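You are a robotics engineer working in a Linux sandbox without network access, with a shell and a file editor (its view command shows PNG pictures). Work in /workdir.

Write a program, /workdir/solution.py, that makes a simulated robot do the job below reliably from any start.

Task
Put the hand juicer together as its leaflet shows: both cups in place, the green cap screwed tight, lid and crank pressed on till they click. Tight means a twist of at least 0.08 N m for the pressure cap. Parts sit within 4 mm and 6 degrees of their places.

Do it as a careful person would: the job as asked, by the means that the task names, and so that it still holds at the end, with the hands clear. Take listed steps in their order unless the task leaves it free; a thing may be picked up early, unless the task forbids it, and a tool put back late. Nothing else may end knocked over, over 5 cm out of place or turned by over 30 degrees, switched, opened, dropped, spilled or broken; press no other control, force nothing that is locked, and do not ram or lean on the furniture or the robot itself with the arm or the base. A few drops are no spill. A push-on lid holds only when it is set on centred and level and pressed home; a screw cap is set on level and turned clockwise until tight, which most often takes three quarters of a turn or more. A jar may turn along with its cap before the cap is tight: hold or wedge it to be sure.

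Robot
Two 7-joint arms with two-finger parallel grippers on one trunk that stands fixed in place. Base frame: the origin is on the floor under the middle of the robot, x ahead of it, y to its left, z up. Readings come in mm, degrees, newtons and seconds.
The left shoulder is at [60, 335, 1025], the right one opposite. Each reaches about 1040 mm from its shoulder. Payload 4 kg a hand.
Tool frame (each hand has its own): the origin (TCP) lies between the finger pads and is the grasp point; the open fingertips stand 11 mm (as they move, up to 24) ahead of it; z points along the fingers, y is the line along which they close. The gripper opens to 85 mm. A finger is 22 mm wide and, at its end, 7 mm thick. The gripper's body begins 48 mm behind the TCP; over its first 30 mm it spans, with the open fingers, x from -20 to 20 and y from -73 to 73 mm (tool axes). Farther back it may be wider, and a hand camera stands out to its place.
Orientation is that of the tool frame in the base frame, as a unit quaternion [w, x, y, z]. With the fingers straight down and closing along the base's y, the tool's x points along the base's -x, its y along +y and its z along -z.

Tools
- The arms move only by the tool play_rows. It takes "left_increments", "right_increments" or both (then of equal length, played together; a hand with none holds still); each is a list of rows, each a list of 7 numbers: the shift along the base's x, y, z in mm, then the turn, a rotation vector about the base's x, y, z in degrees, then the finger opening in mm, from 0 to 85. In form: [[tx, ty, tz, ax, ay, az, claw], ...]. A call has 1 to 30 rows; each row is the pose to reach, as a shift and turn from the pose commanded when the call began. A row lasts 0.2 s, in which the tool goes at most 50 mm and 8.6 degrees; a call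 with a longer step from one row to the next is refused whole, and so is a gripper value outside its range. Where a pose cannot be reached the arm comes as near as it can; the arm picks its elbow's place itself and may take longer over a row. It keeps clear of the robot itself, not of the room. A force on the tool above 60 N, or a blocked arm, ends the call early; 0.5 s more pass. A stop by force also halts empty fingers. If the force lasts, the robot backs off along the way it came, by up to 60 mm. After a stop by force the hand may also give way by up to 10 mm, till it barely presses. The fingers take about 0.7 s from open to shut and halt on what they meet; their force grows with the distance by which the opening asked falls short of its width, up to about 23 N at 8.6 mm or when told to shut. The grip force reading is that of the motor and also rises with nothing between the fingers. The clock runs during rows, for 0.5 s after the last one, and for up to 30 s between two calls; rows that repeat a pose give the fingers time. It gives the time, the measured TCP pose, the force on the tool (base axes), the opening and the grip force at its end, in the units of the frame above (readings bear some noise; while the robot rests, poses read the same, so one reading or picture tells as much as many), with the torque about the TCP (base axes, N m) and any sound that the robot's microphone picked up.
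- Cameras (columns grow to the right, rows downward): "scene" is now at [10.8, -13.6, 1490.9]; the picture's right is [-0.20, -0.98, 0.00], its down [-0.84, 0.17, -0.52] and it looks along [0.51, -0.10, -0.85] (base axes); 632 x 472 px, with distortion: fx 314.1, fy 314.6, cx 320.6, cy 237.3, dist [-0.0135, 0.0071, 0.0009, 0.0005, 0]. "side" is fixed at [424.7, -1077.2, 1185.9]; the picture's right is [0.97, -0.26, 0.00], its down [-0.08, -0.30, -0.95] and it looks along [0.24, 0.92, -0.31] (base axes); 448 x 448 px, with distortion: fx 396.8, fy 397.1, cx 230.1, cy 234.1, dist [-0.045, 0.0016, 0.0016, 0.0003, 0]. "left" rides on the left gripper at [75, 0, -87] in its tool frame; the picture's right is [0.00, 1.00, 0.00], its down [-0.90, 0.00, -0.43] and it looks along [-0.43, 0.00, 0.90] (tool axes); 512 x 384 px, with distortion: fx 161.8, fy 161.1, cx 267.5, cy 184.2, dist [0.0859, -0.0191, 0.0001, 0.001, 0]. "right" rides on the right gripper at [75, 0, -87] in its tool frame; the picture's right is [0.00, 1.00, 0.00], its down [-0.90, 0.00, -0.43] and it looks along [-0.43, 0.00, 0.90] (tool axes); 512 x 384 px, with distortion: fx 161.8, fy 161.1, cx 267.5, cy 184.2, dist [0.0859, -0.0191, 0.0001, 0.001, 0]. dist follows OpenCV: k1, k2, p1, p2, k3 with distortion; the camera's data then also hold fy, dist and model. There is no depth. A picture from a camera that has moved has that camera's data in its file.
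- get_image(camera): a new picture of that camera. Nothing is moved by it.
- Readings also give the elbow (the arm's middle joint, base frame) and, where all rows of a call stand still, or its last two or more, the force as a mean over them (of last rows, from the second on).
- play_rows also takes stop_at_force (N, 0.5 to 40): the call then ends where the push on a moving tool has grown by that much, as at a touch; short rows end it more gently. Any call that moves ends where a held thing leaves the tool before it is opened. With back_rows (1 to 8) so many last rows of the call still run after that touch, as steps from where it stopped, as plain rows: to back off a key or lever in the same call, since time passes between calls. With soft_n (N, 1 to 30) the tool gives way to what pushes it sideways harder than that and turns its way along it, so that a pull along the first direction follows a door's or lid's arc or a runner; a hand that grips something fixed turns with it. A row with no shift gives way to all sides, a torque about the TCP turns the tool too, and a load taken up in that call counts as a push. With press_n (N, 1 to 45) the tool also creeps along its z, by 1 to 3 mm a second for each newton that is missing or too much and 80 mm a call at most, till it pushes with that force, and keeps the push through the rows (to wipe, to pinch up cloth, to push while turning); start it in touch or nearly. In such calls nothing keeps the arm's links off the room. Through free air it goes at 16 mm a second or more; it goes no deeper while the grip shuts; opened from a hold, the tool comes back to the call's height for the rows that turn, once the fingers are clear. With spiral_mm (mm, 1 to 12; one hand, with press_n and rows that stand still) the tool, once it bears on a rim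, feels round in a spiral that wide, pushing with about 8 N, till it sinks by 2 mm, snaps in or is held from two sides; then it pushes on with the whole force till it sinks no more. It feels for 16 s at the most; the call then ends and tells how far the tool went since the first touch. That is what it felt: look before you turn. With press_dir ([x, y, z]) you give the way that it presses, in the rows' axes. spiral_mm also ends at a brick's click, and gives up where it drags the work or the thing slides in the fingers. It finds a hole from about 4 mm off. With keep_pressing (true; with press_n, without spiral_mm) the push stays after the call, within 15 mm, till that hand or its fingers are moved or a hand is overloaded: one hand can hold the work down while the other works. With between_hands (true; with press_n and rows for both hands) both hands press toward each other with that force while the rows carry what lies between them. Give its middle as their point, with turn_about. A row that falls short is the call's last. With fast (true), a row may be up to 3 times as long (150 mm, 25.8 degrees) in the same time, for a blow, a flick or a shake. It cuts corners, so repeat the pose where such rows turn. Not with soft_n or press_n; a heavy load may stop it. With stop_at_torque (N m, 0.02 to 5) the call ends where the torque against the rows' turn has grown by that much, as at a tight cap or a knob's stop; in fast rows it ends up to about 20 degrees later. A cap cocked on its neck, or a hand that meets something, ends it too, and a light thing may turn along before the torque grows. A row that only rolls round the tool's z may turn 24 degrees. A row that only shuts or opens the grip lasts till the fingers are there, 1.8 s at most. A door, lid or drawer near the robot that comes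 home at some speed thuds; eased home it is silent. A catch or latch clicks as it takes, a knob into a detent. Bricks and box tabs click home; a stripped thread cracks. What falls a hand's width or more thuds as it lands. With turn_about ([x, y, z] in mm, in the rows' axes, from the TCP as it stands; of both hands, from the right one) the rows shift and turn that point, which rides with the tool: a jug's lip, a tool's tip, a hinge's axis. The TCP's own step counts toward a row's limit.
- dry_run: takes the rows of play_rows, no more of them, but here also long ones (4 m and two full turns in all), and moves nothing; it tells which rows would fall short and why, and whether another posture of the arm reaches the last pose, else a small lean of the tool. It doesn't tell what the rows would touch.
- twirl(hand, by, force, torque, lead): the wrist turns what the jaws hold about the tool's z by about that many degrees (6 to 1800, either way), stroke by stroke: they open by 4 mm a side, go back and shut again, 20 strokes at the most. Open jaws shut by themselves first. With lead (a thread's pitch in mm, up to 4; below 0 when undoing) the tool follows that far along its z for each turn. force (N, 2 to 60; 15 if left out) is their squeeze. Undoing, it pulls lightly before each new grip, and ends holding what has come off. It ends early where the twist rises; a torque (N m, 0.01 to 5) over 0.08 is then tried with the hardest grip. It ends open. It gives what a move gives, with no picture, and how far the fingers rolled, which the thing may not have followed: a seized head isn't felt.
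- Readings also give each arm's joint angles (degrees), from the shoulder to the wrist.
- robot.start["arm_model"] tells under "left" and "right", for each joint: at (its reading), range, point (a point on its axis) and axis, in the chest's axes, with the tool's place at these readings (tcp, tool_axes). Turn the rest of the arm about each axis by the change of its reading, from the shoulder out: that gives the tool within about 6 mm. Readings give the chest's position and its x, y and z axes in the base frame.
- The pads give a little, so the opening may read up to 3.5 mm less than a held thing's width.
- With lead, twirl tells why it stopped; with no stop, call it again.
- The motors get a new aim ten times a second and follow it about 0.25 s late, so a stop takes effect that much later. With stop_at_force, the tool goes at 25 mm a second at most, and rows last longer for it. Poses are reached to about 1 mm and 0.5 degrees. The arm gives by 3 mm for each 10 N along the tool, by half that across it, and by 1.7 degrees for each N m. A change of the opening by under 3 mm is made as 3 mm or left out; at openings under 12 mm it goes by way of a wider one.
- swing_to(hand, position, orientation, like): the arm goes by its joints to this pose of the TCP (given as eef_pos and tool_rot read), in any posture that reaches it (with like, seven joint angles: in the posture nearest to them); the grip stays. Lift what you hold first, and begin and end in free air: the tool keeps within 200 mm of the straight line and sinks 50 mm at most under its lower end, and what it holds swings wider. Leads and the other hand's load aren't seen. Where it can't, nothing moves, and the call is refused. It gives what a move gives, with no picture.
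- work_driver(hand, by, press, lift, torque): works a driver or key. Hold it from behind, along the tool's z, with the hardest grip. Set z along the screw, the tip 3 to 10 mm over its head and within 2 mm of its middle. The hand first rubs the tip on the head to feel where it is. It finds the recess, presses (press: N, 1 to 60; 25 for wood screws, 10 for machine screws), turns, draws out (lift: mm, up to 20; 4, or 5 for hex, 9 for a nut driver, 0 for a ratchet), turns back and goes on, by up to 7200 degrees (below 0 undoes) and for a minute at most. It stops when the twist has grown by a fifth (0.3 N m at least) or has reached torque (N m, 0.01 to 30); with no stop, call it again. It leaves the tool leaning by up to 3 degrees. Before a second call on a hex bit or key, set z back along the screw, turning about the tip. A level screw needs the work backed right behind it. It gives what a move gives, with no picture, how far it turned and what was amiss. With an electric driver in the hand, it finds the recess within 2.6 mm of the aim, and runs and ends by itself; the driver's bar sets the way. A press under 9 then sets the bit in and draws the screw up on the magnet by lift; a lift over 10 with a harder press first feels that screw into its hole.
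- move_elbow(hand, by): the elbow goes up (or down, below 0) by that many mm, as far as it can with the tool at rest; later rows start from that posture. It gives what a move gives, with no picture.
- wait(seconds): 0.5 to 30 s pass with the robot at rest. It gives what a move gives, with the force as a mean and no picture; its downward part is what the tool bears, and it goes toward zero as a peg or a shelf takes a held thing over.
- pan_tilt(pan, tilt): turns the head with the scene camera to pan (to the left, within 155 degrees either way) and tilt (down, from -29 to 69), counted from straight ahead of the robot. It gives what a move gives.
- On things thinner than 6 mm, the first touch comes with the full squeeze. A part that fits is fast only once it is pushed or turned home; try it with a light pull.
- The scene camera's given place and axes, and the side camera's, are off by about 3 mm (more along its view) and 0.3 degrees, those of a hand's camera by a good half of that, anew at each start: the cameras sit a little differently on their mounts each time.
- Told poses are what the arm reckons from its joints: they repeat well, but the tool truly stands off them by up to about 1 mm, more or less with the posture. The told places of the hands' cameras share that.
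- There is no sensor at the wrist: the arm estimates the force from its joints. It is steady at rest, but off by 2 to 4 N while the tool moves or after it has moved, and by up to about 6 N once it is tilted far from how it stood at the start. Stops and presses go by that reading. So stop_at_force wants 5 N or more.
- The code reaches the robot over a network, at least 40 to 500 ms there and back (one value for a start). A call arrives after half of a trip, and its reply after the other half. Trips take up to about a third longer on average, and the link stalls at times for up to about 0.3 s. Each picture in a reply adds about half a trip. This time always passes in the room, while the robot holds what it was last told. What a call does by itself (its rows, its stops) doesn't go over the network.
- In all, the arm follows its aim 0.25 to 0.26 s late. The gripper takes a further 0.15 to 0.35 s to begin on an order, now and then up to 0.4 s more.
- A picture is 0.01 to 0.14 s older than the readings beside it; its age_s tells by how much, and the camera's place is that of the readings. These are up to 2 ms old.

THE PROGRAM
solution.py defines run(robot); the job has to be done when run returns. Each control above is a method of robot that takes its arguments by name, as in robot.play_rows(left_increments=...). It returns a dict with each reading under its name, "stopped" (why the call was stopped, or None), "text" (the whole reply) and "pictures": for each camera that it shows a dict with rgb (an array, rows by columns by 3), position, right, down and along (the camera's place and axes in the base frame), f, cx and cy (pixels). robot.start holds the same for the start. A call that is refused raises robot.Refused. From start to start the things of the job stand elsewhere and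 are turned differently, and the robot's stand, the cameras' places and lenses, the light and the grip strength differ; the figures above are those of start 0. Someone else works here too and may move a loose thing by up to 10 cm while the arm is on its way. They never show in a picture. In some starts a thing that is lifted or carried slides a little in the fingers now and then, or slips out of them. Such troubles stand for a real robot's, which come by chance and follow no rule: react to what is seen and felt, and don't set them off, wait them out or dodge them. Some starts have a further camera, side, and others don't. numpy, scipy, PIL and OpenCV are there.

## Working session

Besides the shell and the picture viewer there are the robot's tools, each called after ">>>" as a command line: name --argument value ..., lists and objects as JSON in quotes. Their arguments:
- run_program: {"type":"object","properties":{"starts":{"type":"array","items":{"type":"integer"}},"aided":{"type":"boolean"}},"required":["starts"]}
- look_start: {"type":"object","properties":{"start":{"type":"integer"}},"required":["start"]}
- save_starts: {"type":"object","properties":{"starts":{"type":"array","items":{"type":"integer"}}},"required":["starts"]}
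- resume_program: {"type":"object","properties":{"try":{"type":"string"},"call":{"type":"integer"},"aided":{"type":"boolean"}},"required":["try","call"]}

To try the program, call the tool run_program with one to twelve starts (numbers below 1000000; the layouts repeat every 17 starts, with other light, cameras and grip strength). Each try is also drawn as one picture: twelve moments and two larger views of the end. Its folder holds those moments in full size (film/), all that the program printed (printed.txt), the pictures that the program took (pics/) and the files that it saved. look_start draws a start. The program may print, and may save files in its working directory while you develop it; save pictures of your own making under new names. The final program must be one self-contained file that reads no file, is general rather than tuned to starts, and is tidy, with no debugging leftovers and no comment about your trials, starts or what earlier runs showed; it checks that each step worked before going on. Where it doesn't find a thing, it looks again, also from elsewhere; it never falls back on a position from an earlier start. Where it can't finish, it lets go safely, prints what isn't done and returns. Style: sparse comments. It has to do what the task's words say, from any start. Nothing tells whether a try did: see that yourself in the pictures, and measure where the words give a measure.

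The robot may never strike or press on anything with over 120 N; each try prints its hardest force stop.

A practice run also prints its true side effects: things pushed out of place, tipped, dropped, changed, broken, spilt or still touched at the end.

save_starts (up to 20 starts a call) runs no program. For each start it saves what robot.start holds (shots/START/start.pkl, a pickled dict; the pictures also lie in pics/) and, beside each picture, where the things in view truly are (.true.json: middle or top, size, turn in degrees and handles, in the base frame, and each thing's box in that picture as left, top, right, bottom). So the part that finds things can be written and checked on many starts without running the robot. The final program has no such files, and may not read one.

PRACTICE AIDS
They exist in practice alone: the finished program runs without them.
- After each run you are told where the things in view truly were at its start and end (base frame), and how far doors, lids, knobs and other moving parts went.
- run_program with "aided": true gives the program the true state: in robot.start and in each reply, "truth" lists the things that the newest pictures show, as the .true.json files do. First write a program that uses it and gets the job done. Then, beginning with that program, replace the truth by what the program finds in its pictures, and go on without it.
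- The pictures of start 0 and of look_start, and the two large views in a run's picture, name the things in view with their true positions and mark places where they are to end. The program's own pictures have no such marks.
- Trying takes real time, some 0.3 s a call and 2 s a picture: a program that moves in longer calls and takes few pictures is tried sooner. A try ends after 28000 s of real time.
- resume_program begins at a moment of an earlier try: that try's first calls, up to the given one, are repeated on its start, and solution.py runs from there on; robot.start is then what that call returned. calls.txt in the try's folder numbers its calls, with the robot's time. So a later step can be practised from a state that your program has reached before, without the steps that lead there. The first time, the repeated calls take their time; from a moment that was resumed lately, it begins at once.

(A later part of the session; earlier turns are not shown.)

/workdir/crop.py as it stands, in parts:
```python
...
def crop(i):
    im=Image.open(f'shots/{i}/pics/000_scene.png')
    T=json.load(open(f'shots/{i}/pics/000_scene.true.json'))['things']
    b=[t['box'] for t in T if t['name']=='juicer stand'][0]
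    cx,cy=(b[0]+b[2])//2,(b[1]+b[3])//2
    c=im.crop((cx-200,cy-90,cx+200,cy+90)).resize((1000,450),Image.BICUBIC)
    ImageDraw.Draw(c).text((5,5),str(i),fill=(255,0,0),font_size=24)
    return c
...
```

View /workdir/pics/m0.png

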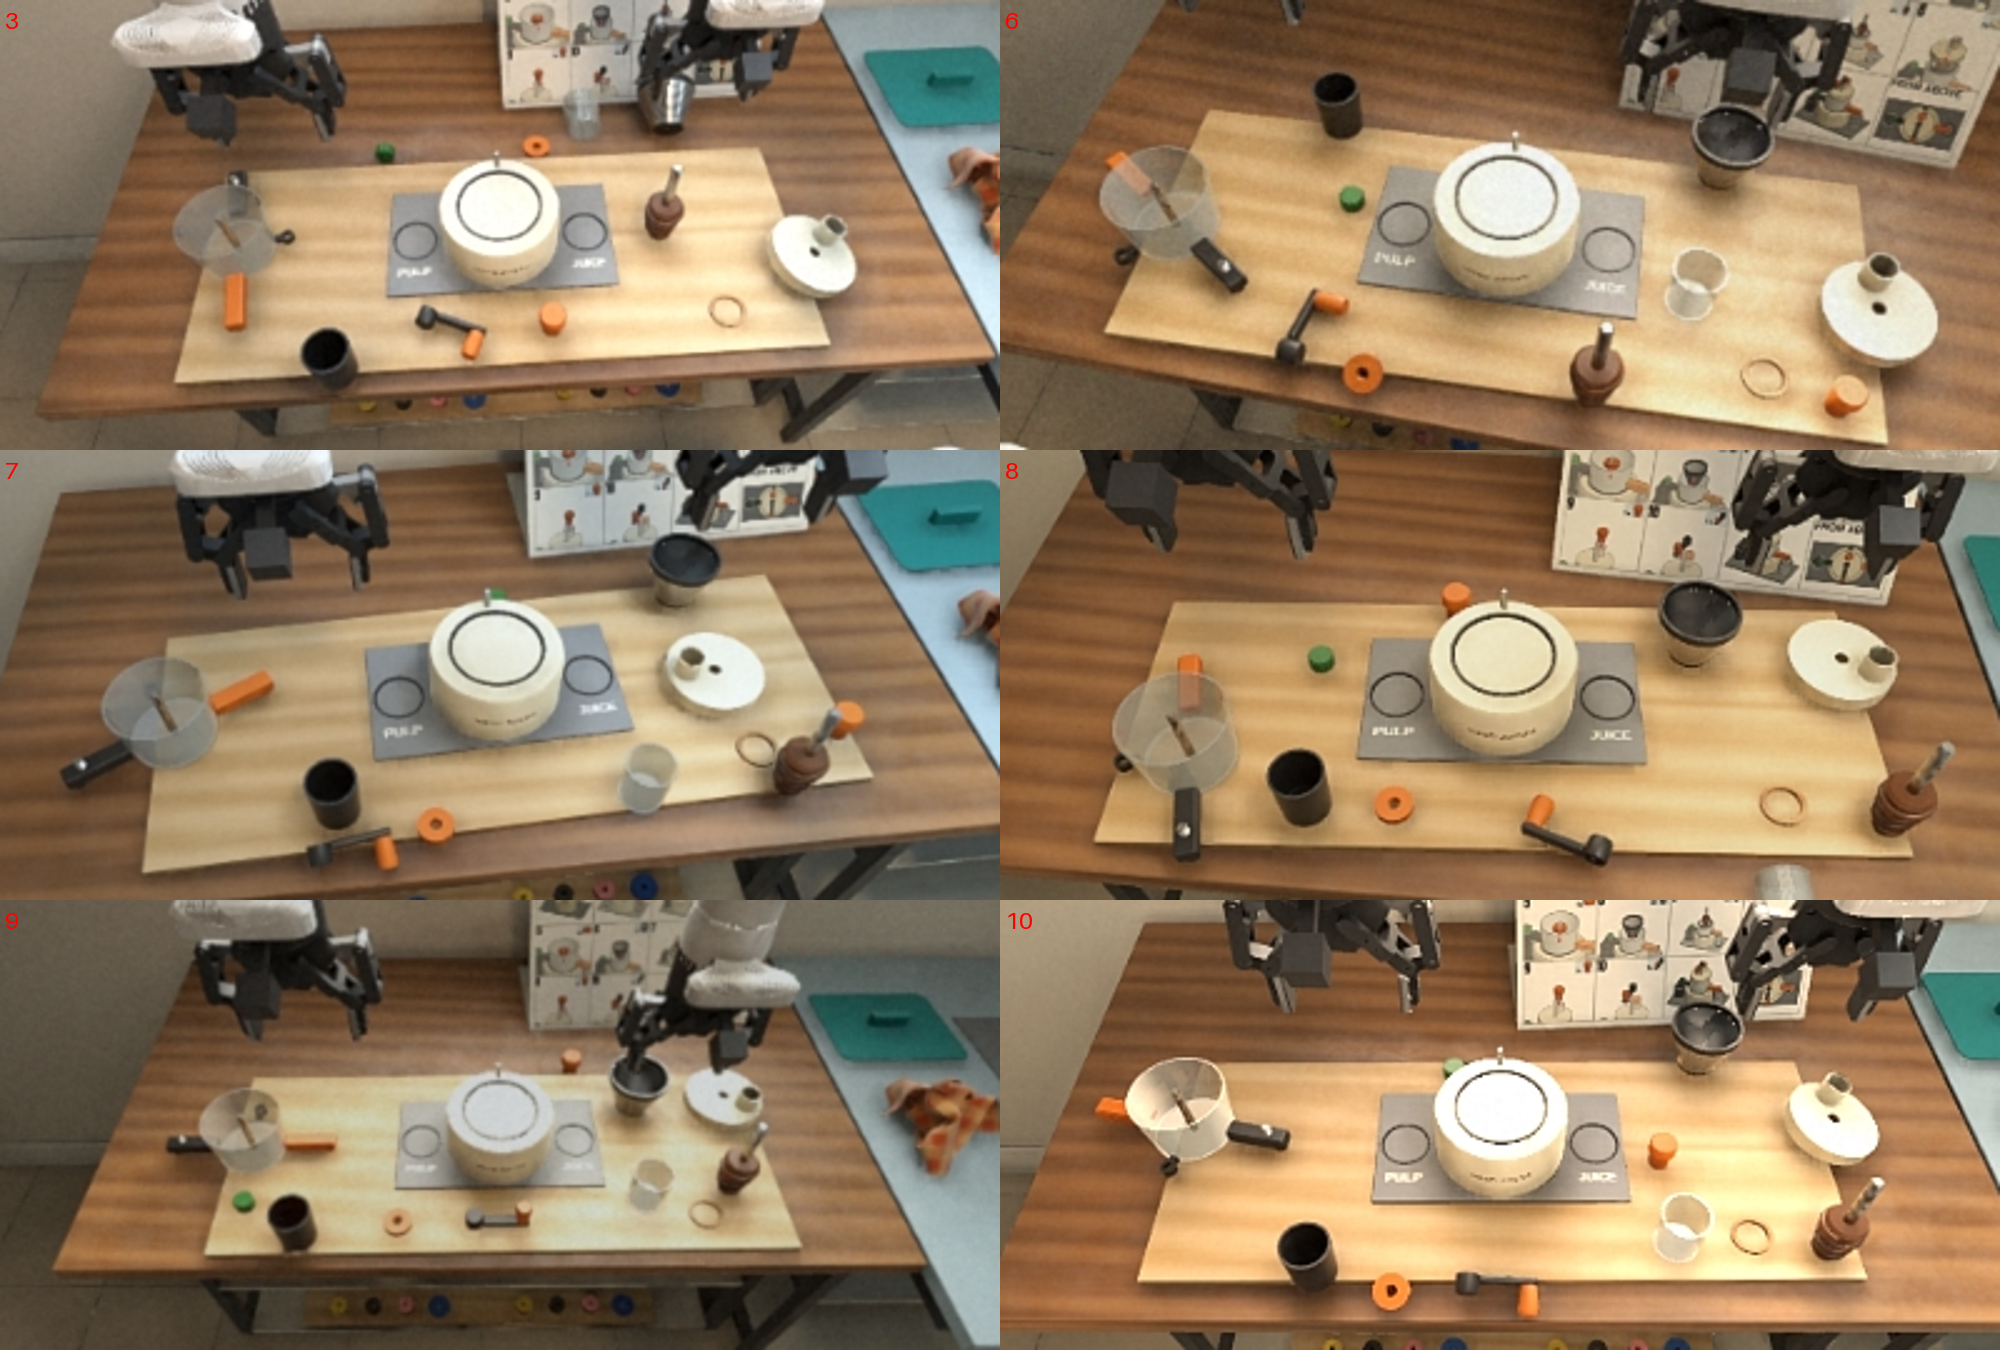

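View /workdir/pics/m1.png

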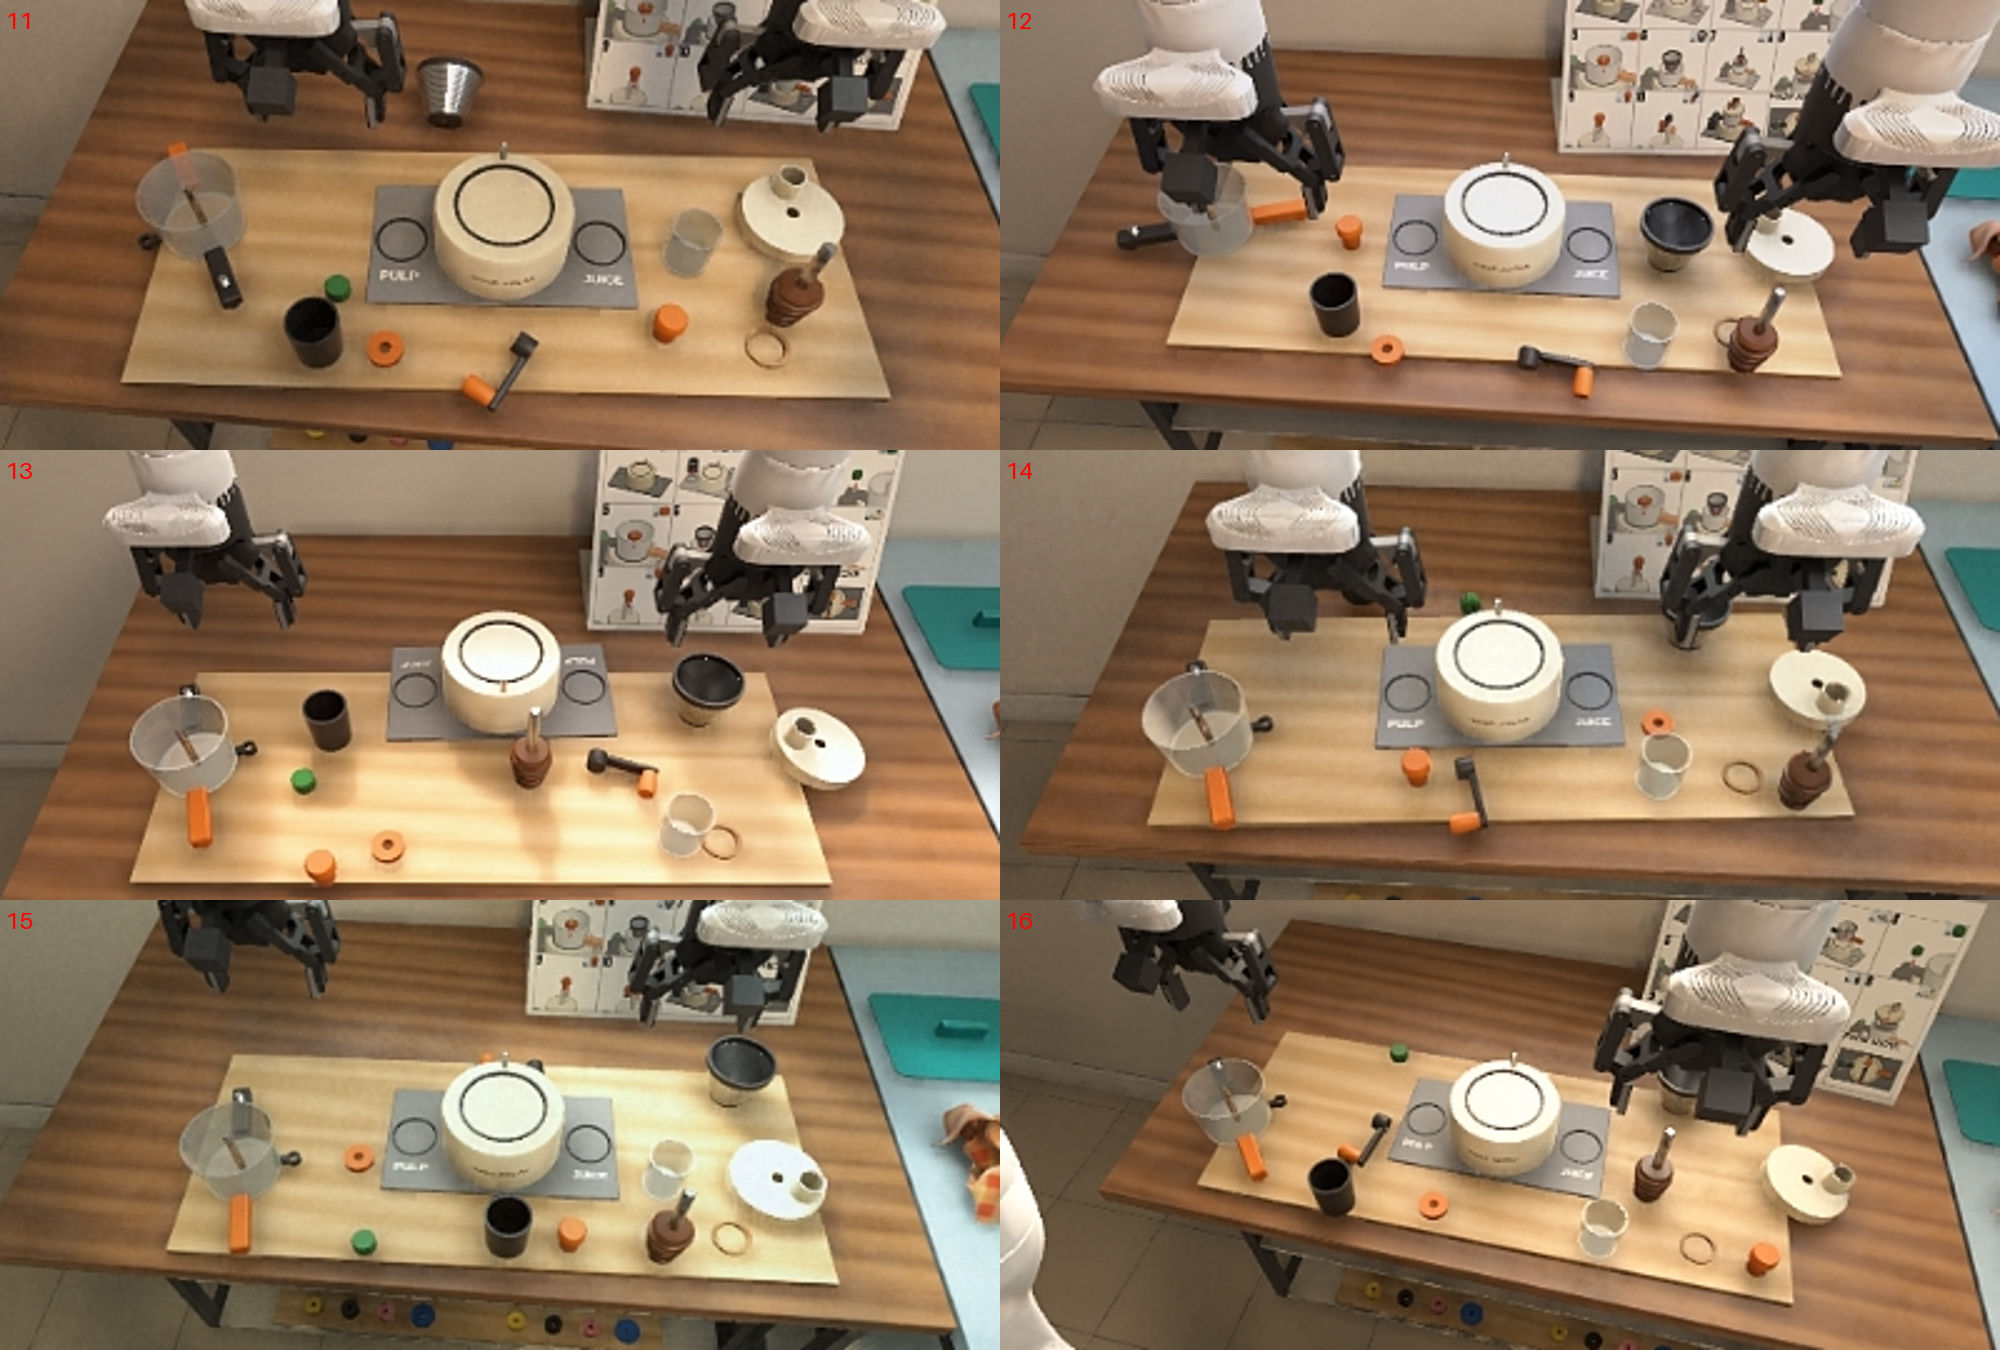

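```bash
mkdir -p /workdir/dev; cd /workdir; cat > dev/lib0.py <<'E'
import numpy as np, cv2, json, pickle
from scipy.spatial.transform import Rotation as Rot
def V(*a): return np.array(a, float)
def unit(v): v=np.asarray(v,float); return v/np.linalg.norm(v)
def rv(v): return Rot.from_rotvec(np.radians(v)).as_matrix()
def torv(R): return np.degrees(Rot.from_matrix(R).as_rotvec())
def Rx(a): return rv([a,0,0])
def Ry(a): return rv([0,a,0])
def Rz(a): return rv([0,0,a])
def q2R(q): return Rot.from_quat([q[1],q[2],q[3],q[0]]).as_matrix()
def R2q(R): q=Rot.from_matrix(R).as_quat(); return [float(q[3]),float(q[0]),float(q[1]),float(q[2])]
DOWN=np.diag([-1.,1.,-1.])
CAMP=V(75,0,-87)
CAMR=np.array([[0,1,0],[-0.9024,0,-0.431],[-0.431,0,0.9024]]).T
class Bot:
    def __init__(s,robot):
        s.r=robot; s.last=robot.start; s.n=0
        s.grip={h:min(85.,robot.start[h+'_opening']) for h in('left','right')}
    def pose(s,h): return V(*s.last[h+'_eef_pos']), q2R(s.last[h+'_tool_rot'])
    def call(s,name,**k):
        s.last=getattr(s.r,name)(**k); return s.last
    def show(s,h,tag=''):
        l=s.last
        print(tag,h,'t',l['time'],l[h+'_eef_pos'],np.round(torv(q2R(l[h+'_tool_rot'])@DOWN.T),1),'F',l[h+'_ft_force'],'M',l[h+'_moment'],'op',l[h+'_opening'],l[h+'_gripper_force'],'J',l[h+'_joint angles'],'stop',l['stopped'])
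    def move(s,h,p=None,R=None,g=None,step=40,astep=8,hold=0,**k):
        p0,R0=s.pose(h)
        p=p0 if p is None else V(*p); R=R0 if R is None else R
        if g is not None: s.grip[h]=g
        d=p-p0; w=torv(R@R0.T)
        n=int(max(1,np.ceil(np.linalg.norm(d)/step),np.ceil(np.linalg.norm(w)/astep)))
        if n+hold>30:
            f=25/n
            s.move(h,p0+d*f,rv(w*f)@R0,g,step,astep,**k)
            if s.last['stopped']: return s.last
            return s.move(h,p,R,g,step,astep,hold,**k)
        rows=[[*map(float,d*min(i,n)/n),*map(float,w*min(i,n)/n),float(s.grip[h])] for i in range(1,n+1+hold)]
        return s.call('play_rows',**{h+'_increments':rows},**k)
    def swing(s,h,p,R,**k):
        return s.call('swing_to',hand=h,position=[float(x) for x in p],orientation=R2q(R),**k)
    def pic(s,c):
        return s.r.get_image(camera=c)['pictures'][c]
def camlook(eye,along,right):
    a=unit(along); r=V(*right); r=unit(r-a*(r@a)); C=np.array([r,np.cross(a,r),a]).T
    R=C@CAMR.T
    u,_,vt=np.linalg.svd(R); R=u@vt
    return V(*eye)-R@CAMP,R
E
cat > dev/e1.py <<'E'
def run(robot):
    b=Bot(robot)
    h='right'
    n=V(-0.89,0,0.45); up=V(0.45,0,0.89); c=V(822,-337,873)
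    b.move(h,[489,-300,1100],g=85)
    print(b.last['text']); print(b.last.keys(), b.last['pictures'].keys())
    p,R=camlook(c+n*260+up*30,-n,[0,1,0]); b.move(h,p,R); b.show(h); b.pic(h)
    for v in (85,10,-60):
        for y in ((150,50,-50,-150) if v!=10 else (-150,-50,50,150)):
            p,R=camlook(c+n*150+up*v+V(0,y,0),-n,[0,1,0]); b.move(h,p,R); b.show(h); b.pic(h)
    print(b.last['text'])
E
cat dev/lib0.py dev/e1.py > solution.py
```

```text
(no output)
```

>>> run_program --starts '[11]' --aided true

```text
start 11: the program ran to its end; ended at 25 s after 27 calls; force stops 0; side effects: none; picture: runs/002_start11/film.png
truly, at the start (base frame, mm): juicer stand middle [516.0, -15.0, 804.0], turned -87.0 degrees; juice cup middle [513.0, -232.0, 784.0], turned -41.0 degrees; juicer bowl middle [507.0, 354.0, 792.0], turned 31.0 degrees; seal ring middle [366.0, 105.0, 756.0], turned 43.0 degrees; auger middle [446.0, -331.0, 823.0], turned 109.0 degrees; strainer middle [733.0, 67.0, 775.0], turned 89.0 degrees; pulp cup middle [364.0, 177.0, 784.0], turned -87.0 degrees; pusher middle [411.0, -200.0, 773.0], turned 89.0 degrees; juicer lid middle [573.0, -361.0, 779.0], turned -85.0 degrees; crank middle [353.0, -21.0, 765.0], turned -152.0 degrees; pressure cap middle [435.0, 168.0, 761.0], turned 76.0 degrees; juicer board middle [496.0, -16.0, 748.0], turned -87.0 degrees; juicer leaflet middle [851.0, -337.0, 873.0], turned -91.0 degrees
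truly, at the end (base frame, mm): juicer stand middle [516.0, -15.0, 804.0], turned -87.0 degrees; juice cup middle [513.0, -232.0, 784.0], turned -41.0 degrees; juicer bowl middle [507.0, 354.0, 792.0], turned 31.0 degrees; seal ring middle [366.0, 105.0, 756.0], turned 43.0 degrees; auger middle [446.0, -331.0, 823.0], turned 109.0 degrees; strainer middle [733.0, 67.0, 775.0], turned 89.0 degrees; pulp cup middle [364.0, 177.0, 784.0], turned -87.0 degrees; pusher middle [411.0, -200.0, 773.0], turned 89.0 degrees; juicer lid middle [573.0, -361.0, 779.0], turned -85.0 degrees; crank middle [353.0, -21.0, 765.0], turned -152.0 degrees; pressure cap middle [435.0, 168.0, 761.0], turned 76.0 degrees; juicer leaflet middle [851.0, -337.0, 873.0], turned -91.0 degrees; herb box lid middle [759.0, -780.0, 758.0], turned -90.0 degrees; juicer board middle [496.0, -16.0, 748.0], turned -87.0 degrees; kitchen cloth middle [538.0, -761.0, 763.0], its own corners [[506.0, -857.0, 746.0], [580.0, -829.0, 741.0], [549.0, -680.0, 741.0], [430.0, -732.0, 741.0]], 24% lying open
 45.8, 144.6] stop None
 right t 9.0 [839.6, -386.9, 992.2] [  0.1 -37.6   0. ] F [-1.7, 0.9, 3.1] M [-0.16, 0.24, -0.24] op 85.1 0.1 J [-26.4, 53.2, -51.5, 61.1, 53.7, 46.2, 155.9] stop None
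 right t 10.6 [839.4, -486.9, 993.3] [  0.1 -37.6   0. ] F [-0.9, 0.8, 3.0] M [-0.3, 0.15, -0.23] op 85.1 0.0 J [-34.9, 56.8, -55.5, 55.5, 50.1, 48.4, 169.2] stop None
 right t 12.1 [804.8, -487.1, 926.8] [ -0.2 -37.8   0.1] F [0.5, 1.7, 3.3] M [-0.34, 0.53, -0.26] op 85.1 0.1 J [-38.8, 55.4, -50.2, 71.6, 54.8, 34.7, 160.4] stop None
 right t 13.6 [806.2, -387.5, 926.6] [ -0.5 -37.9   0. ] F [-1.5, 1.3, 5.6] M [-0.31, 0.43, -0.27] op 85.1 0.0 J [-27.8, 51.3, -44.3, 76.2, 59.4, 32.9, 144.7] stop None
 right t 15.0 [805.5, -286.9, 925.0] [  0.1 -37.2  -0.2] F [-0.9, 3.3, 2.7] M [-0.27, 0.12, -0.35] op 85.1 0.1 J [-15.7, 49.8, -39.5, 76.0, 61.1, 34.8, 133.3] stop None
 right t 17.3 [805.8, -187.1, 926.7] [  0.2 -37.8   0. ] F [0.2, 2.3, 3.0] M [-0.31, 0.46, -0.29] op 85.1 0.1 J [-3.9, 50.7, -36.9, 72.5, 63.9, 38.8, 123.9] stop None
 right t 18.7 [772.4, -186.7, 864.3] [  0.2 -37.8   0. ] F [-2.3, 3.7, 2.2] M [-0.42, 0.25, -0.38] op 85.1 0.1 J [-0.4, 50.1, -27.9, 83.9, 73.9, 28.5, 107.3] stop None
 right t 20.9 [775.2, -286.2, 863.9] [ -0.2 -37.3   0. ] F [-1.5, 3.7, 2.5] M [-0.63, 0.22, -0.42] op 85.1 0.0 J [-12.2, 49.2, -29.7, 86.6, 72.0, 23.7, 117.2] stop None
 right t 22.6 [774.0, -387.9, 863.9] [  0.2 -37.9   0.1] F [-0.3, 0.2, 1.8] M [-0.09, 0.38, -0.14] op 85.1 0.2 J [-26.2, 50.6, -34.8, 87.0, 68.8, 20.2, 131.1] stop None
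 right t 24.2 [773.4, -486.3, 864.3] [  0.1 -37.8   0.2] F [-1.9, 1.8, 3.3] M [-0.37, 0.46, -0.32] op 85.1 0.0 J [-39.9, 55.8, -44.5, 82.3, 63.4, 23.8, 149.7] stop None
time: 24.2
left_eef_pos: [435.4, 147.5, 1054.5]
left_tool_rot: [0.001, -0.001, 1.0, 0.0]
left_ft_force: [-0.1, -2.8, 1.6]
left_moment: [0.52, 0.08, 0.15]
left_opening: 85.1
left_gripper_force: 0.1
left_joint angles: [8.3, 16.8, -23.7, 86.5, 6.9, 78.0, 147.4]
left_elbow: [179.1, 318.8, 1428.1]
right_eef_pos: [773.4, -486.3, 864.3]
right_tool_rot: [0.324, -0.002, 0.946, 0.001]
right_ft_force: [-1.9, 1.8, 3.3]
right_moment: [-0.37, 0.46, -0.32]
right_opening: 85.1
right_gripper_force: 0.0
right_joint angles: [-39.9, 55.8, -44.5, 82.3, 63.4, 23.8, 149.7]
right_elbow: [320.1, -557.0, 1265.0]
right joints allow a turn about the tool's z of: [360.0, -30.0]
chest position: [0.3, 0.0, 1025.0]
chest axes: [[1.0, -0.0001, 0.0], [0.0001, 1.0, 0.0], [0.0, 0.0, 1.0]]
head pan, tilt: [4.9, 54.8]
```

```bash
cd /workdir; ls runs/002_start11 runs/002_start11/pics | head -50; head -5 runs/002_start11/calls.txt; sed -n 20,26p runs/002_start11/printed.txt; python3 -c "
from PIL import Image
import glob
f=sorted(glob.glob('runs/002_start11/pics/*right.png')); print(f)
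ims=[Image.open(x).rotate(180) for x in f]
ims=ims[-13:]
ims[0].crop((60,100,440,384)).resize((1140,852),Image.LANCZOS).save('pics/a.png')
W=Image.new('RGB',(4*500,3*500))
for k,im in enumerate(ims[1:]):
    r=k//4; c=k%4
    if r==1: c=3-c
    W.paste(im.crop((165,150,325,310)).resize((500,500),Image.LANCZOS),(c*500,r*500))
W.save('pics/b.png')
"
```

```text
runs/002_start11:
calls.txt
film
film.png
pics
printed.txt
solution.py

runs/002_start11/pics:
000_left.json
000_left.png
000_right.json
000_right.png
000_scene.json
000_scene.png
000_side.json
000_side.png
003_right.json
003_right.png
006_right.json
006_right.png
008_right.json
008_right.png
010_right.json
010_right.png
013_right.json
013_right.png
015_right.json
015_right.png
017_right.json
017_right.png
019_right.json
019_right.png
022_right.json
022_right.png
024_right.json
024_right.png
026_right.json
026_right.png
029_right.json
029_right.png
031_right.json
031_right.png
1 1.2 s play_rows
2 3.3 s play_rows
3 3.4 s get_image
4 5.1 s play_rows
5 5.3 s get_image
chest axes: [[1.0, 0.0, 0.0001], [0.0, 1.0, 0.0], [-0.0001, 0.0, 1.0]]
head pan, tilt: [4.9, 54.8]
dict_keys(['stopped', 'text', 'time', 'left_eef_pos', 'left_tool_rot', 'left_ft_force', 'left_moment', 'left_opening', 'left_gripper_force', 'left_joint angles', 'left_elbow', 'right_eef_pos', 'right_tool_rot', 'right_ft_force', 'right_moment', 'right_opening', 'right_gripper_force', 'right_joint angles', 'right_elbow', "right joints allow a turn about the tool's z of", 'chest position', 'chest axes', 'head pan, tilt', 'truth', 'pictures']) dict_keys([])
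 right t 3.3 [717.4, -335.9, 993.6] [  0.  -37.4   0. ] F [-0.5, 1.5, 3.5] M [-0.26, 0.44, -0.18] op 85.1 0.1 J [-30.2, 36.6, -48.2, 90.8, 56.1, 34.1, 137.2] stop None
 right t 5.1 [839.2, -188.1, 992.7] [ -0.2 -37.3  -0.1] F [-1.9, 2.2, 2.9] M [-0.4, 0.27, -0.26] op 85.1 0.1 J [-3.5, 52.8, -43.7, 56.8, 58.6, 51.4, 137.1] stop None
 right t 7.4 [838.9, -286.7, 993.3] [  0.2 -38.1   0. ] F [-0.9, 4.3, 4.3] M [-0.24, 0.32, -0.38] op 85.1 0.0 J [-15.7, 51.1, -46.4, 62.6, 56.0, 45.8, 144.6] stop None
 right t 9.0 [839.6, -386.9, 992.2] [  0.1 -37.6   0. ] F [-1.7, 0.9, 3.1] M [-0.16, 0.24, -0.24] op 85.1 0.1 J [-26.4, 53.2, -51.5, 61.1, 53.7, 46.2, 155.9] stop None
['runs/002_start11/pics/000_right.png', 'runs/002_start11/pics/003_right.png', 'runs/002_start11/pics/006_right.png', 'runs/002_start11/pics/008_right.png', 'runs/002_start11/pics/010_right.png', 'runs/002_start11/pics/013_right.png', 'runs/002_start11/pics/015_right.png', 'runs/002_start11/pics/017_right.png', 'runs/002_start11/pics/019_right.png', 'runs/002_start11/pics/022_right.png', 'runs/002_start11/pics/024_right.png', 'runs/002_start11/pics/026_right.png', 'runs/002_start11/pics/029_right.png', 'runs/002_start11/pics/031_right.png']
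```

View /workdir/pics/a.png

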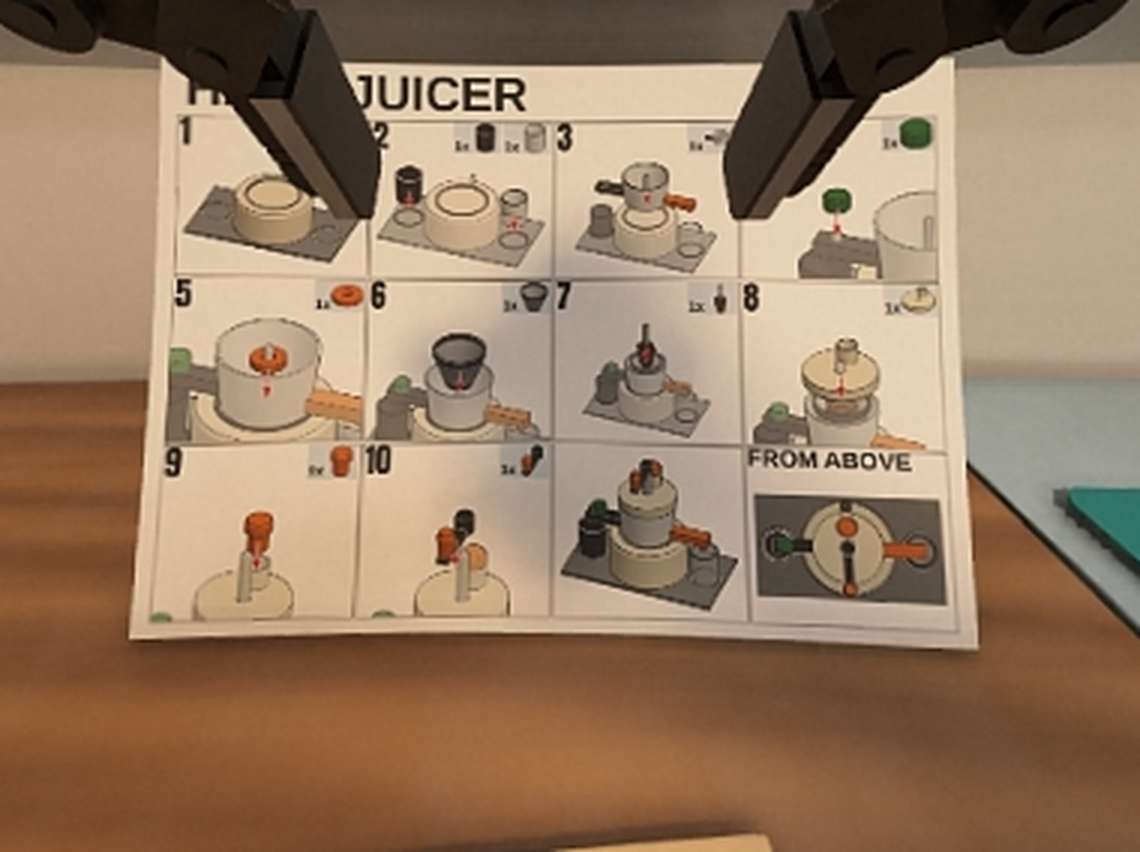

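View /workdir/pics/b.png

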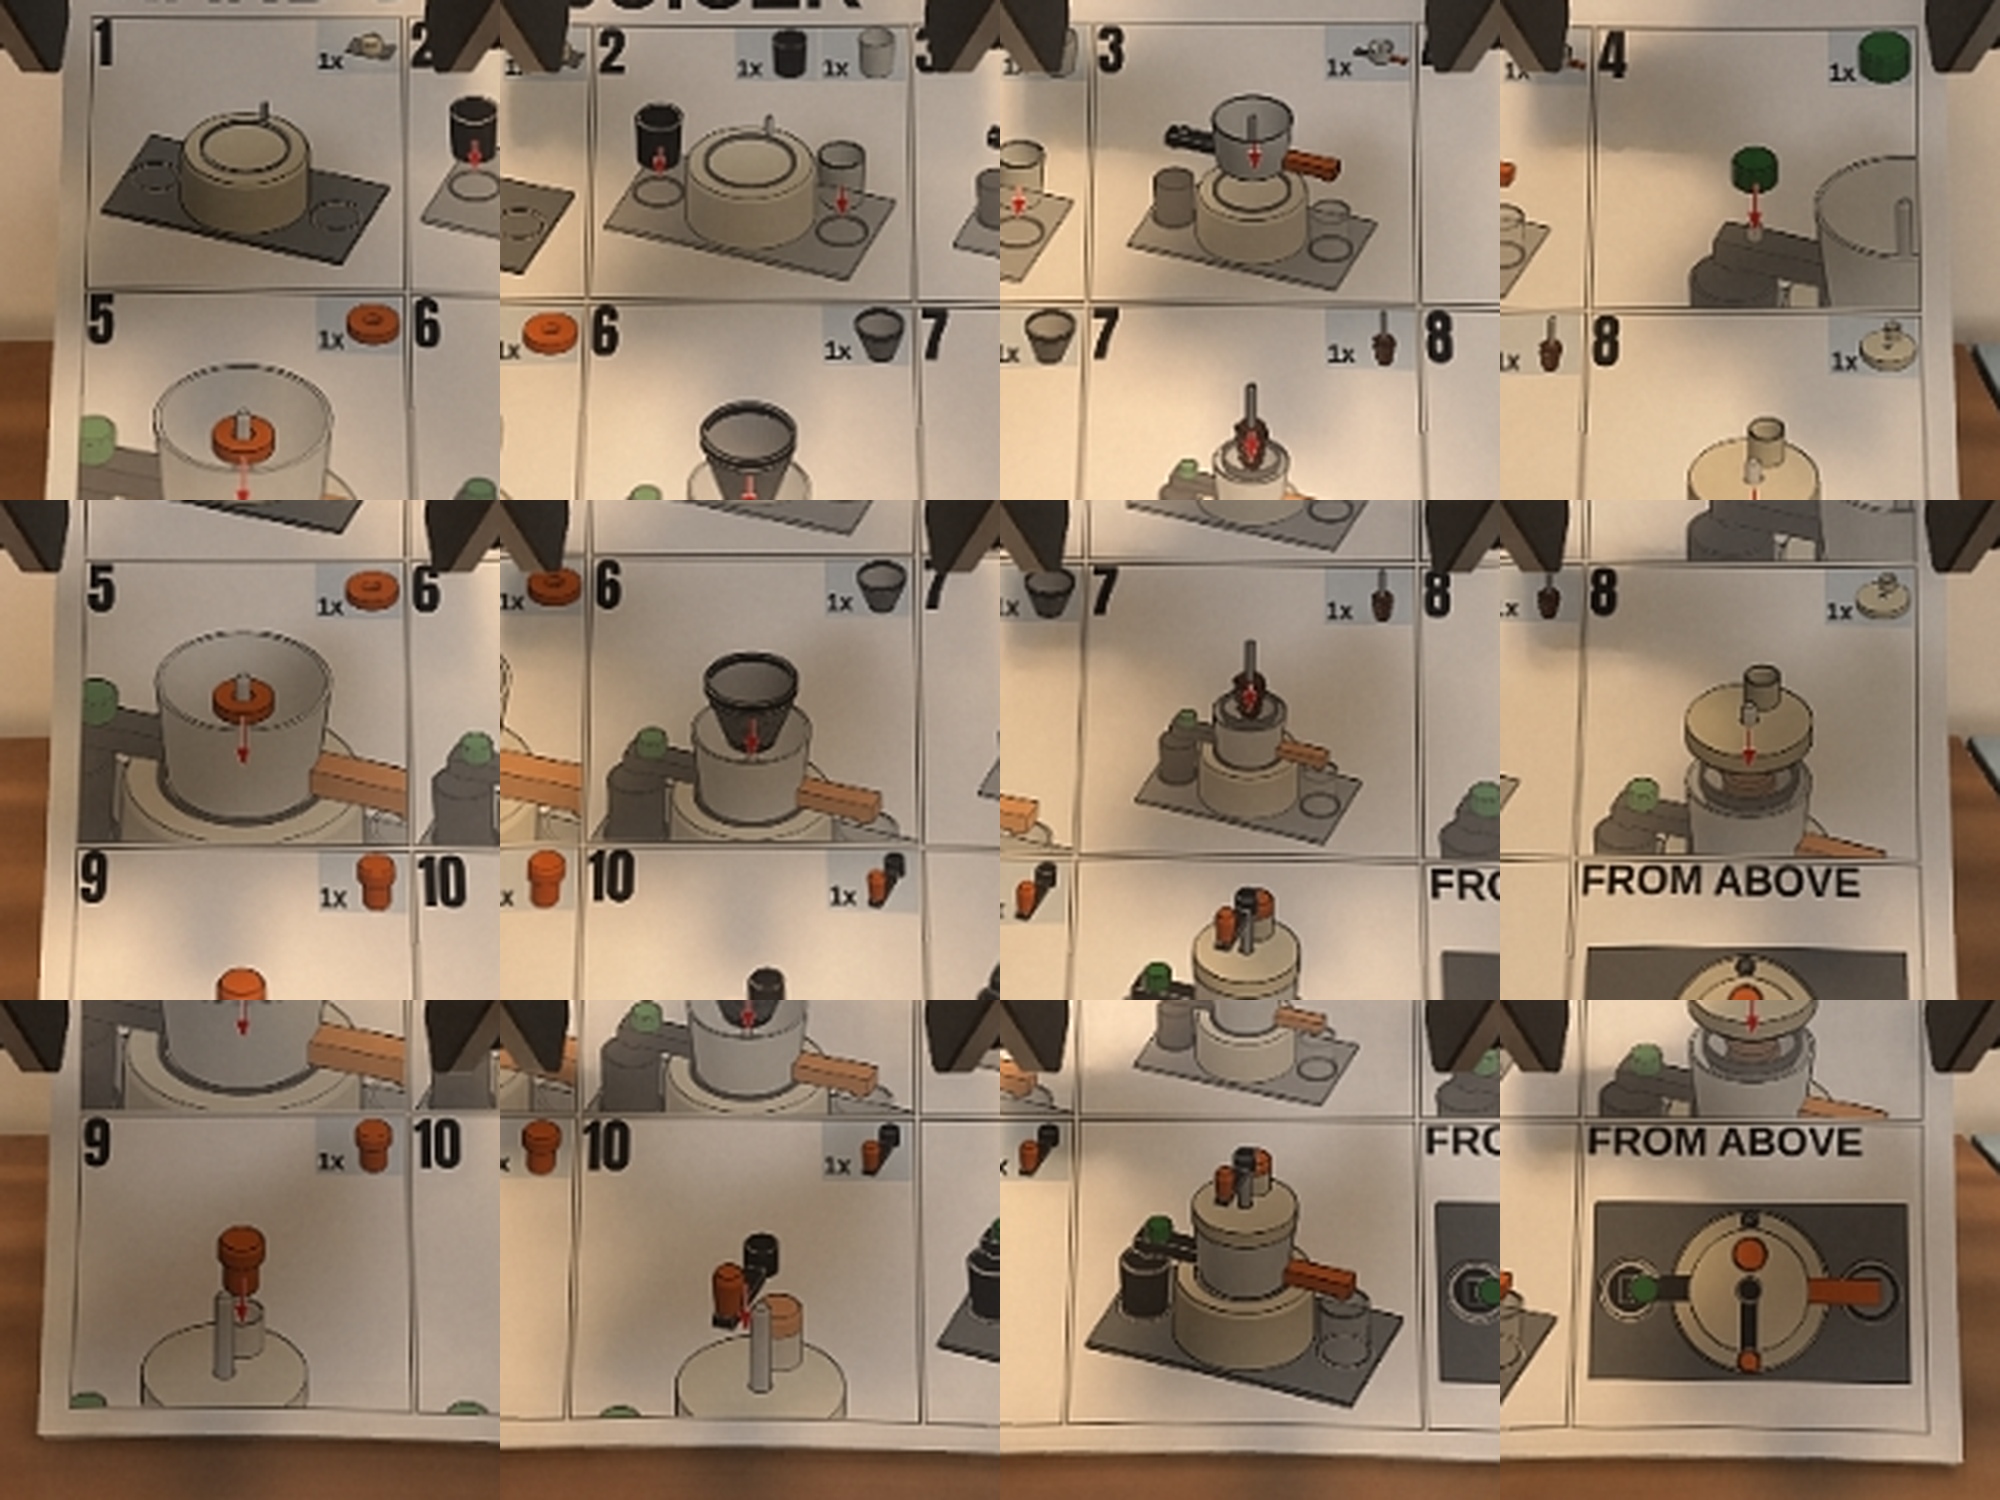

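```bash
cd /workdir; pip list 2>/dev/null | head -40; which gcc g++ cc clang
cat > dev/e2.py <<'E'
def run(robot):
    b=Bot(robot)
    T={t['name']:t for t in robot.start['truth']['things']} if isinstance(robot.start['truth'],dict) else {t['name']:t for t in robot.start['truth']}
    print(T['crank'],T['juicer stand'])
    log=[]
    def views(h,name,dist=150,els=((90,0),(50,0),(50,60),(50,-60)),off=(0,0,0)):
        t=T[name]; c=V(*t['centre'])+V(*off); top=t['foot_top_z'][1]
        for el,az in els:
            al=Rz(az)@V(np.cos(np.radians(el)),0,-np.sin(np.radians(el)))
            d=dist
            while True:
                p,R=camlook(c-al*d,al,Rz(az)@V(0,1,0))
                if p[2]>max(top+25,825): break
                d+=5
            p0,_=b.pose(h)
            if np.linalg.norm((p-p0)[:2])>90:
                b.move(h,[p0[0],p0[1],max(950,p0[2])]); b.move(h,[p[0],p[1],max(950,p[2])],R)
            b.move(h,p,R,hold=1); P=b.pic(h); log.append((name,el,az,P))
    b.move('right',[450,-400,1100])
    for n in ('juicer bowl','pressure cap','pulp cup','seal ring','crank','juicer stand'): views('left',n)
    b.move('left',[450,400,1100])
    for n in ('juice cup','strainer','pusher','juicer lid','auger'): views('right',n,els=((90,0),(50,0),(50,60),(50,-30)))
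    pickle.dump((T,log),open('log.pkl','wb'))
E
cat dev/lib0.py dev/e2.py > solution.py
```

```text
which: no gcc in (/usr/local/sbin:/usr/local/bin:/usr/sbin:/usr/bin:/sbin:/bin)
which: no g++ in (/usr/local/sbin:/usr/local/bin:/usr/sbin:/usr/bin:/sbin:/bin)
which: no cc in (/usr/local/sbin:/usr/local/bin:/usr/sbin:/usr/bin:/sbin:/bin)
which: no clang in (/usr/local/sbin:/usr/local/bin:/usr/sbin:/usr/bin:/sbin:/bin)
```

>>> run_program --starts '[9]' --aided true

```text
start 9: the program ran to its end; ended at 192 s after 112 calls; force stops 0; side effects: none; picture: runs/003_start9/film.png
truly, at the start (base frame, mm): juicer stand middle [588.0, -52.0, 804.0], turned -90.0 degrees; juice cup middle [485.0, -260.0, 784.0], turned 165.0 degrees; juicer bowl middle [590.0, 324.0, 792.0], turned -89.0 degrees; seal ring middle [447.0, 94.0, 756.0], turned -26.0 degrees; auger middle [504.0, -386.0, 823.0], turned 139.0 degrees; strainer middle [664.0, -272.0, 788.0], turned -90.0 degrees; pulp cup middle [428.0, 230.0, 784.0], turned 58.0 degrees; pusher middle [747.0, -182.0, 761.0], turned 111.0 degrees; juicer lid middle [662.0, -416.0, 779.0], turned 143.0 degrees; crank middle [448.0, -46.0, 773.0], turned 0.0 degrees; pressure cap middle [479.0, 315.0, 761.0], turned 62.0 degrees; juicer board middle [568.0, -52.0, 748.0], turned -90.0 degrees
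truly, at the end (base frame, mm): juicer stand middle [588.0, -52.0, 804.0], turned -90.0 degrees; juice cup middle [485.0, -260.0, 784.0], turned 165.0 degrees; juicer bowl middle [587.0, 369.0, 791.0], turned -50.0 degrees; seal ring middle [447.0, 94.0, 756.0], turned -26.0 degrees; auger middle [504.0, -386.0, 823.0], turned 139.0 degrees; strainer middle [664.0, -272.0, 788.0], turned -90.0 degrees; pulp cup middle [428.0, 230.0, 784.0], turned 58.0 degrees; pusher middle [747.0, -182.0, 761.0], turned 111.0 degrees; juicer lid middle [662.0, -416.0, 779.0], turned 143.0 degrees; crank middle [448.0, -46.0, 773.0], turned 0.0 degrees; pressure cap middle [479.0, 315.0, 761.0], turned 62.0 degrees; juicer board middle [568.0, -52.0, 748.0], turned -90.0 degrees
{'name': 'crank', 'centre': [448.0, -46.0, 773.0], 'size': [27.0, 93.0, 42.0], 'yaw': 0.0, 'tilt': 0, 'foot_top_z': [752.0, 794.0]} {'name': 'juicer stand', 'centre': [588.0, -52.0, 804.0], 'size': [310.0, 170.0, 104.0], 'yaw': -90.0, 'tilt': 0, 'foot_top_z': [752.0, 856.0]}
```

```bash
cd /workdir; cat > dev/view.py <<'E'
import numpy as np, cv2, pickle, json, glob, sys
sys.path.insert(0,'/workdir/dev')
from lib0 import *
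def camR(P): return np.array([P['right'],P['down'],P['along']],float)
def proj(P,X):
    X=np.asarray(X,float); c=(X-np.asarray(P['position']))@camR(P).T
    x=c[...,0]/c[...,2]; y=c[...,1]/c[...,2]; r2=x*x+y*y
    k1,k2,p1,p2,k3=P['dist']; k=1+r2*(k1+r2*(k2+r2*k3))
    return np.stack([P['f']*(x*k+2*p1*x*y+p2*(r2+2*x*x))+P['cx'],P['fy']*(y*k+p1*(r2+2*y*y)+2*p2*x*y)+P['cy']],-1)
def virt(P,c,half,N=400,up=None):
    """virtual pinhole aimed at c, covering +-half mm at its distance"""
    e=np.asarray(P['position'],float); a=unit(V(*c)-e); d=np.linalg.norm(V(*c)-e)
    r=-V(*P['right']) if up is None else np.cross(a,up); r=unit(r-a*(r@a)); dn=np.cross(a,r)
    f=N/2/half*d
    u,v=np.meshgrid(np.arange(N)-(N-1)/2,np.arange(N)-(N-1)/2)
    X=e+a*f+u[...,None]*r+v[...,None]*dn
    m=proj(P,X).astype(np.float32)
    im=cv2.remap(np.ascontiguousarray(P['rgb']),m[...,0],m[...,1],cv2.INTER_CUBIC)
    return dict(position=e,right=r,down=dn,along=a,f=f,fy=f,cx=(N-1)/2,cy=(N-1)/2,dist=[0]*5,rgb=im)
def sheet(ims,cols,fn):
    h=max(i.shape[0] for i in ims); w=max(i.shape[1] for i in ims); rows=(len(ims)+cols-1)//cols
    W=np.zeros((rows*h,cols*w,3),np.uint8)
    for k,i in enumerate(ims): W[k//cols*h:k//cols*h+i.shape[0],k%cols*w:k%cols*w+i.shape[1]]=i
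    cv2.imwrite(fn,W[...,::-1])
def loadpic(fn):
    P=json.load(open(fn[:-4]+'.json')); P['rgb']=cv2.imread(fn)[...,::-1].copy()
    for k in('position','right','down','along','dist'): P[k]=np.array(P[k],float)
    return P
def label(im,s):
    im=np.ascontiguousarray(im); cv2.putText(im,str(s),(3,14),0,0.45,(255,255,0),1,cv2.LINE_AA); return im
E
python3 -c "
import sys; sys.path.insert(0,'dev')
from view import *
T,log=pickle.load(open('runs/003_start9/log.pkl','rb'))
ims=[]
for n,el,az,P in log:
    if n in('juicer bowl','crank','juicer stand','pressure cap'):
        ims.append(label(virt(P,T[n]['centre'],max(T[n]['size'])*.62 if 'cap' not in n else 28,400)['rgb'],f'{n} {el} {az}'))
sheet(ims,4,'pics/a.png')
"
```

```text
(no output)
```

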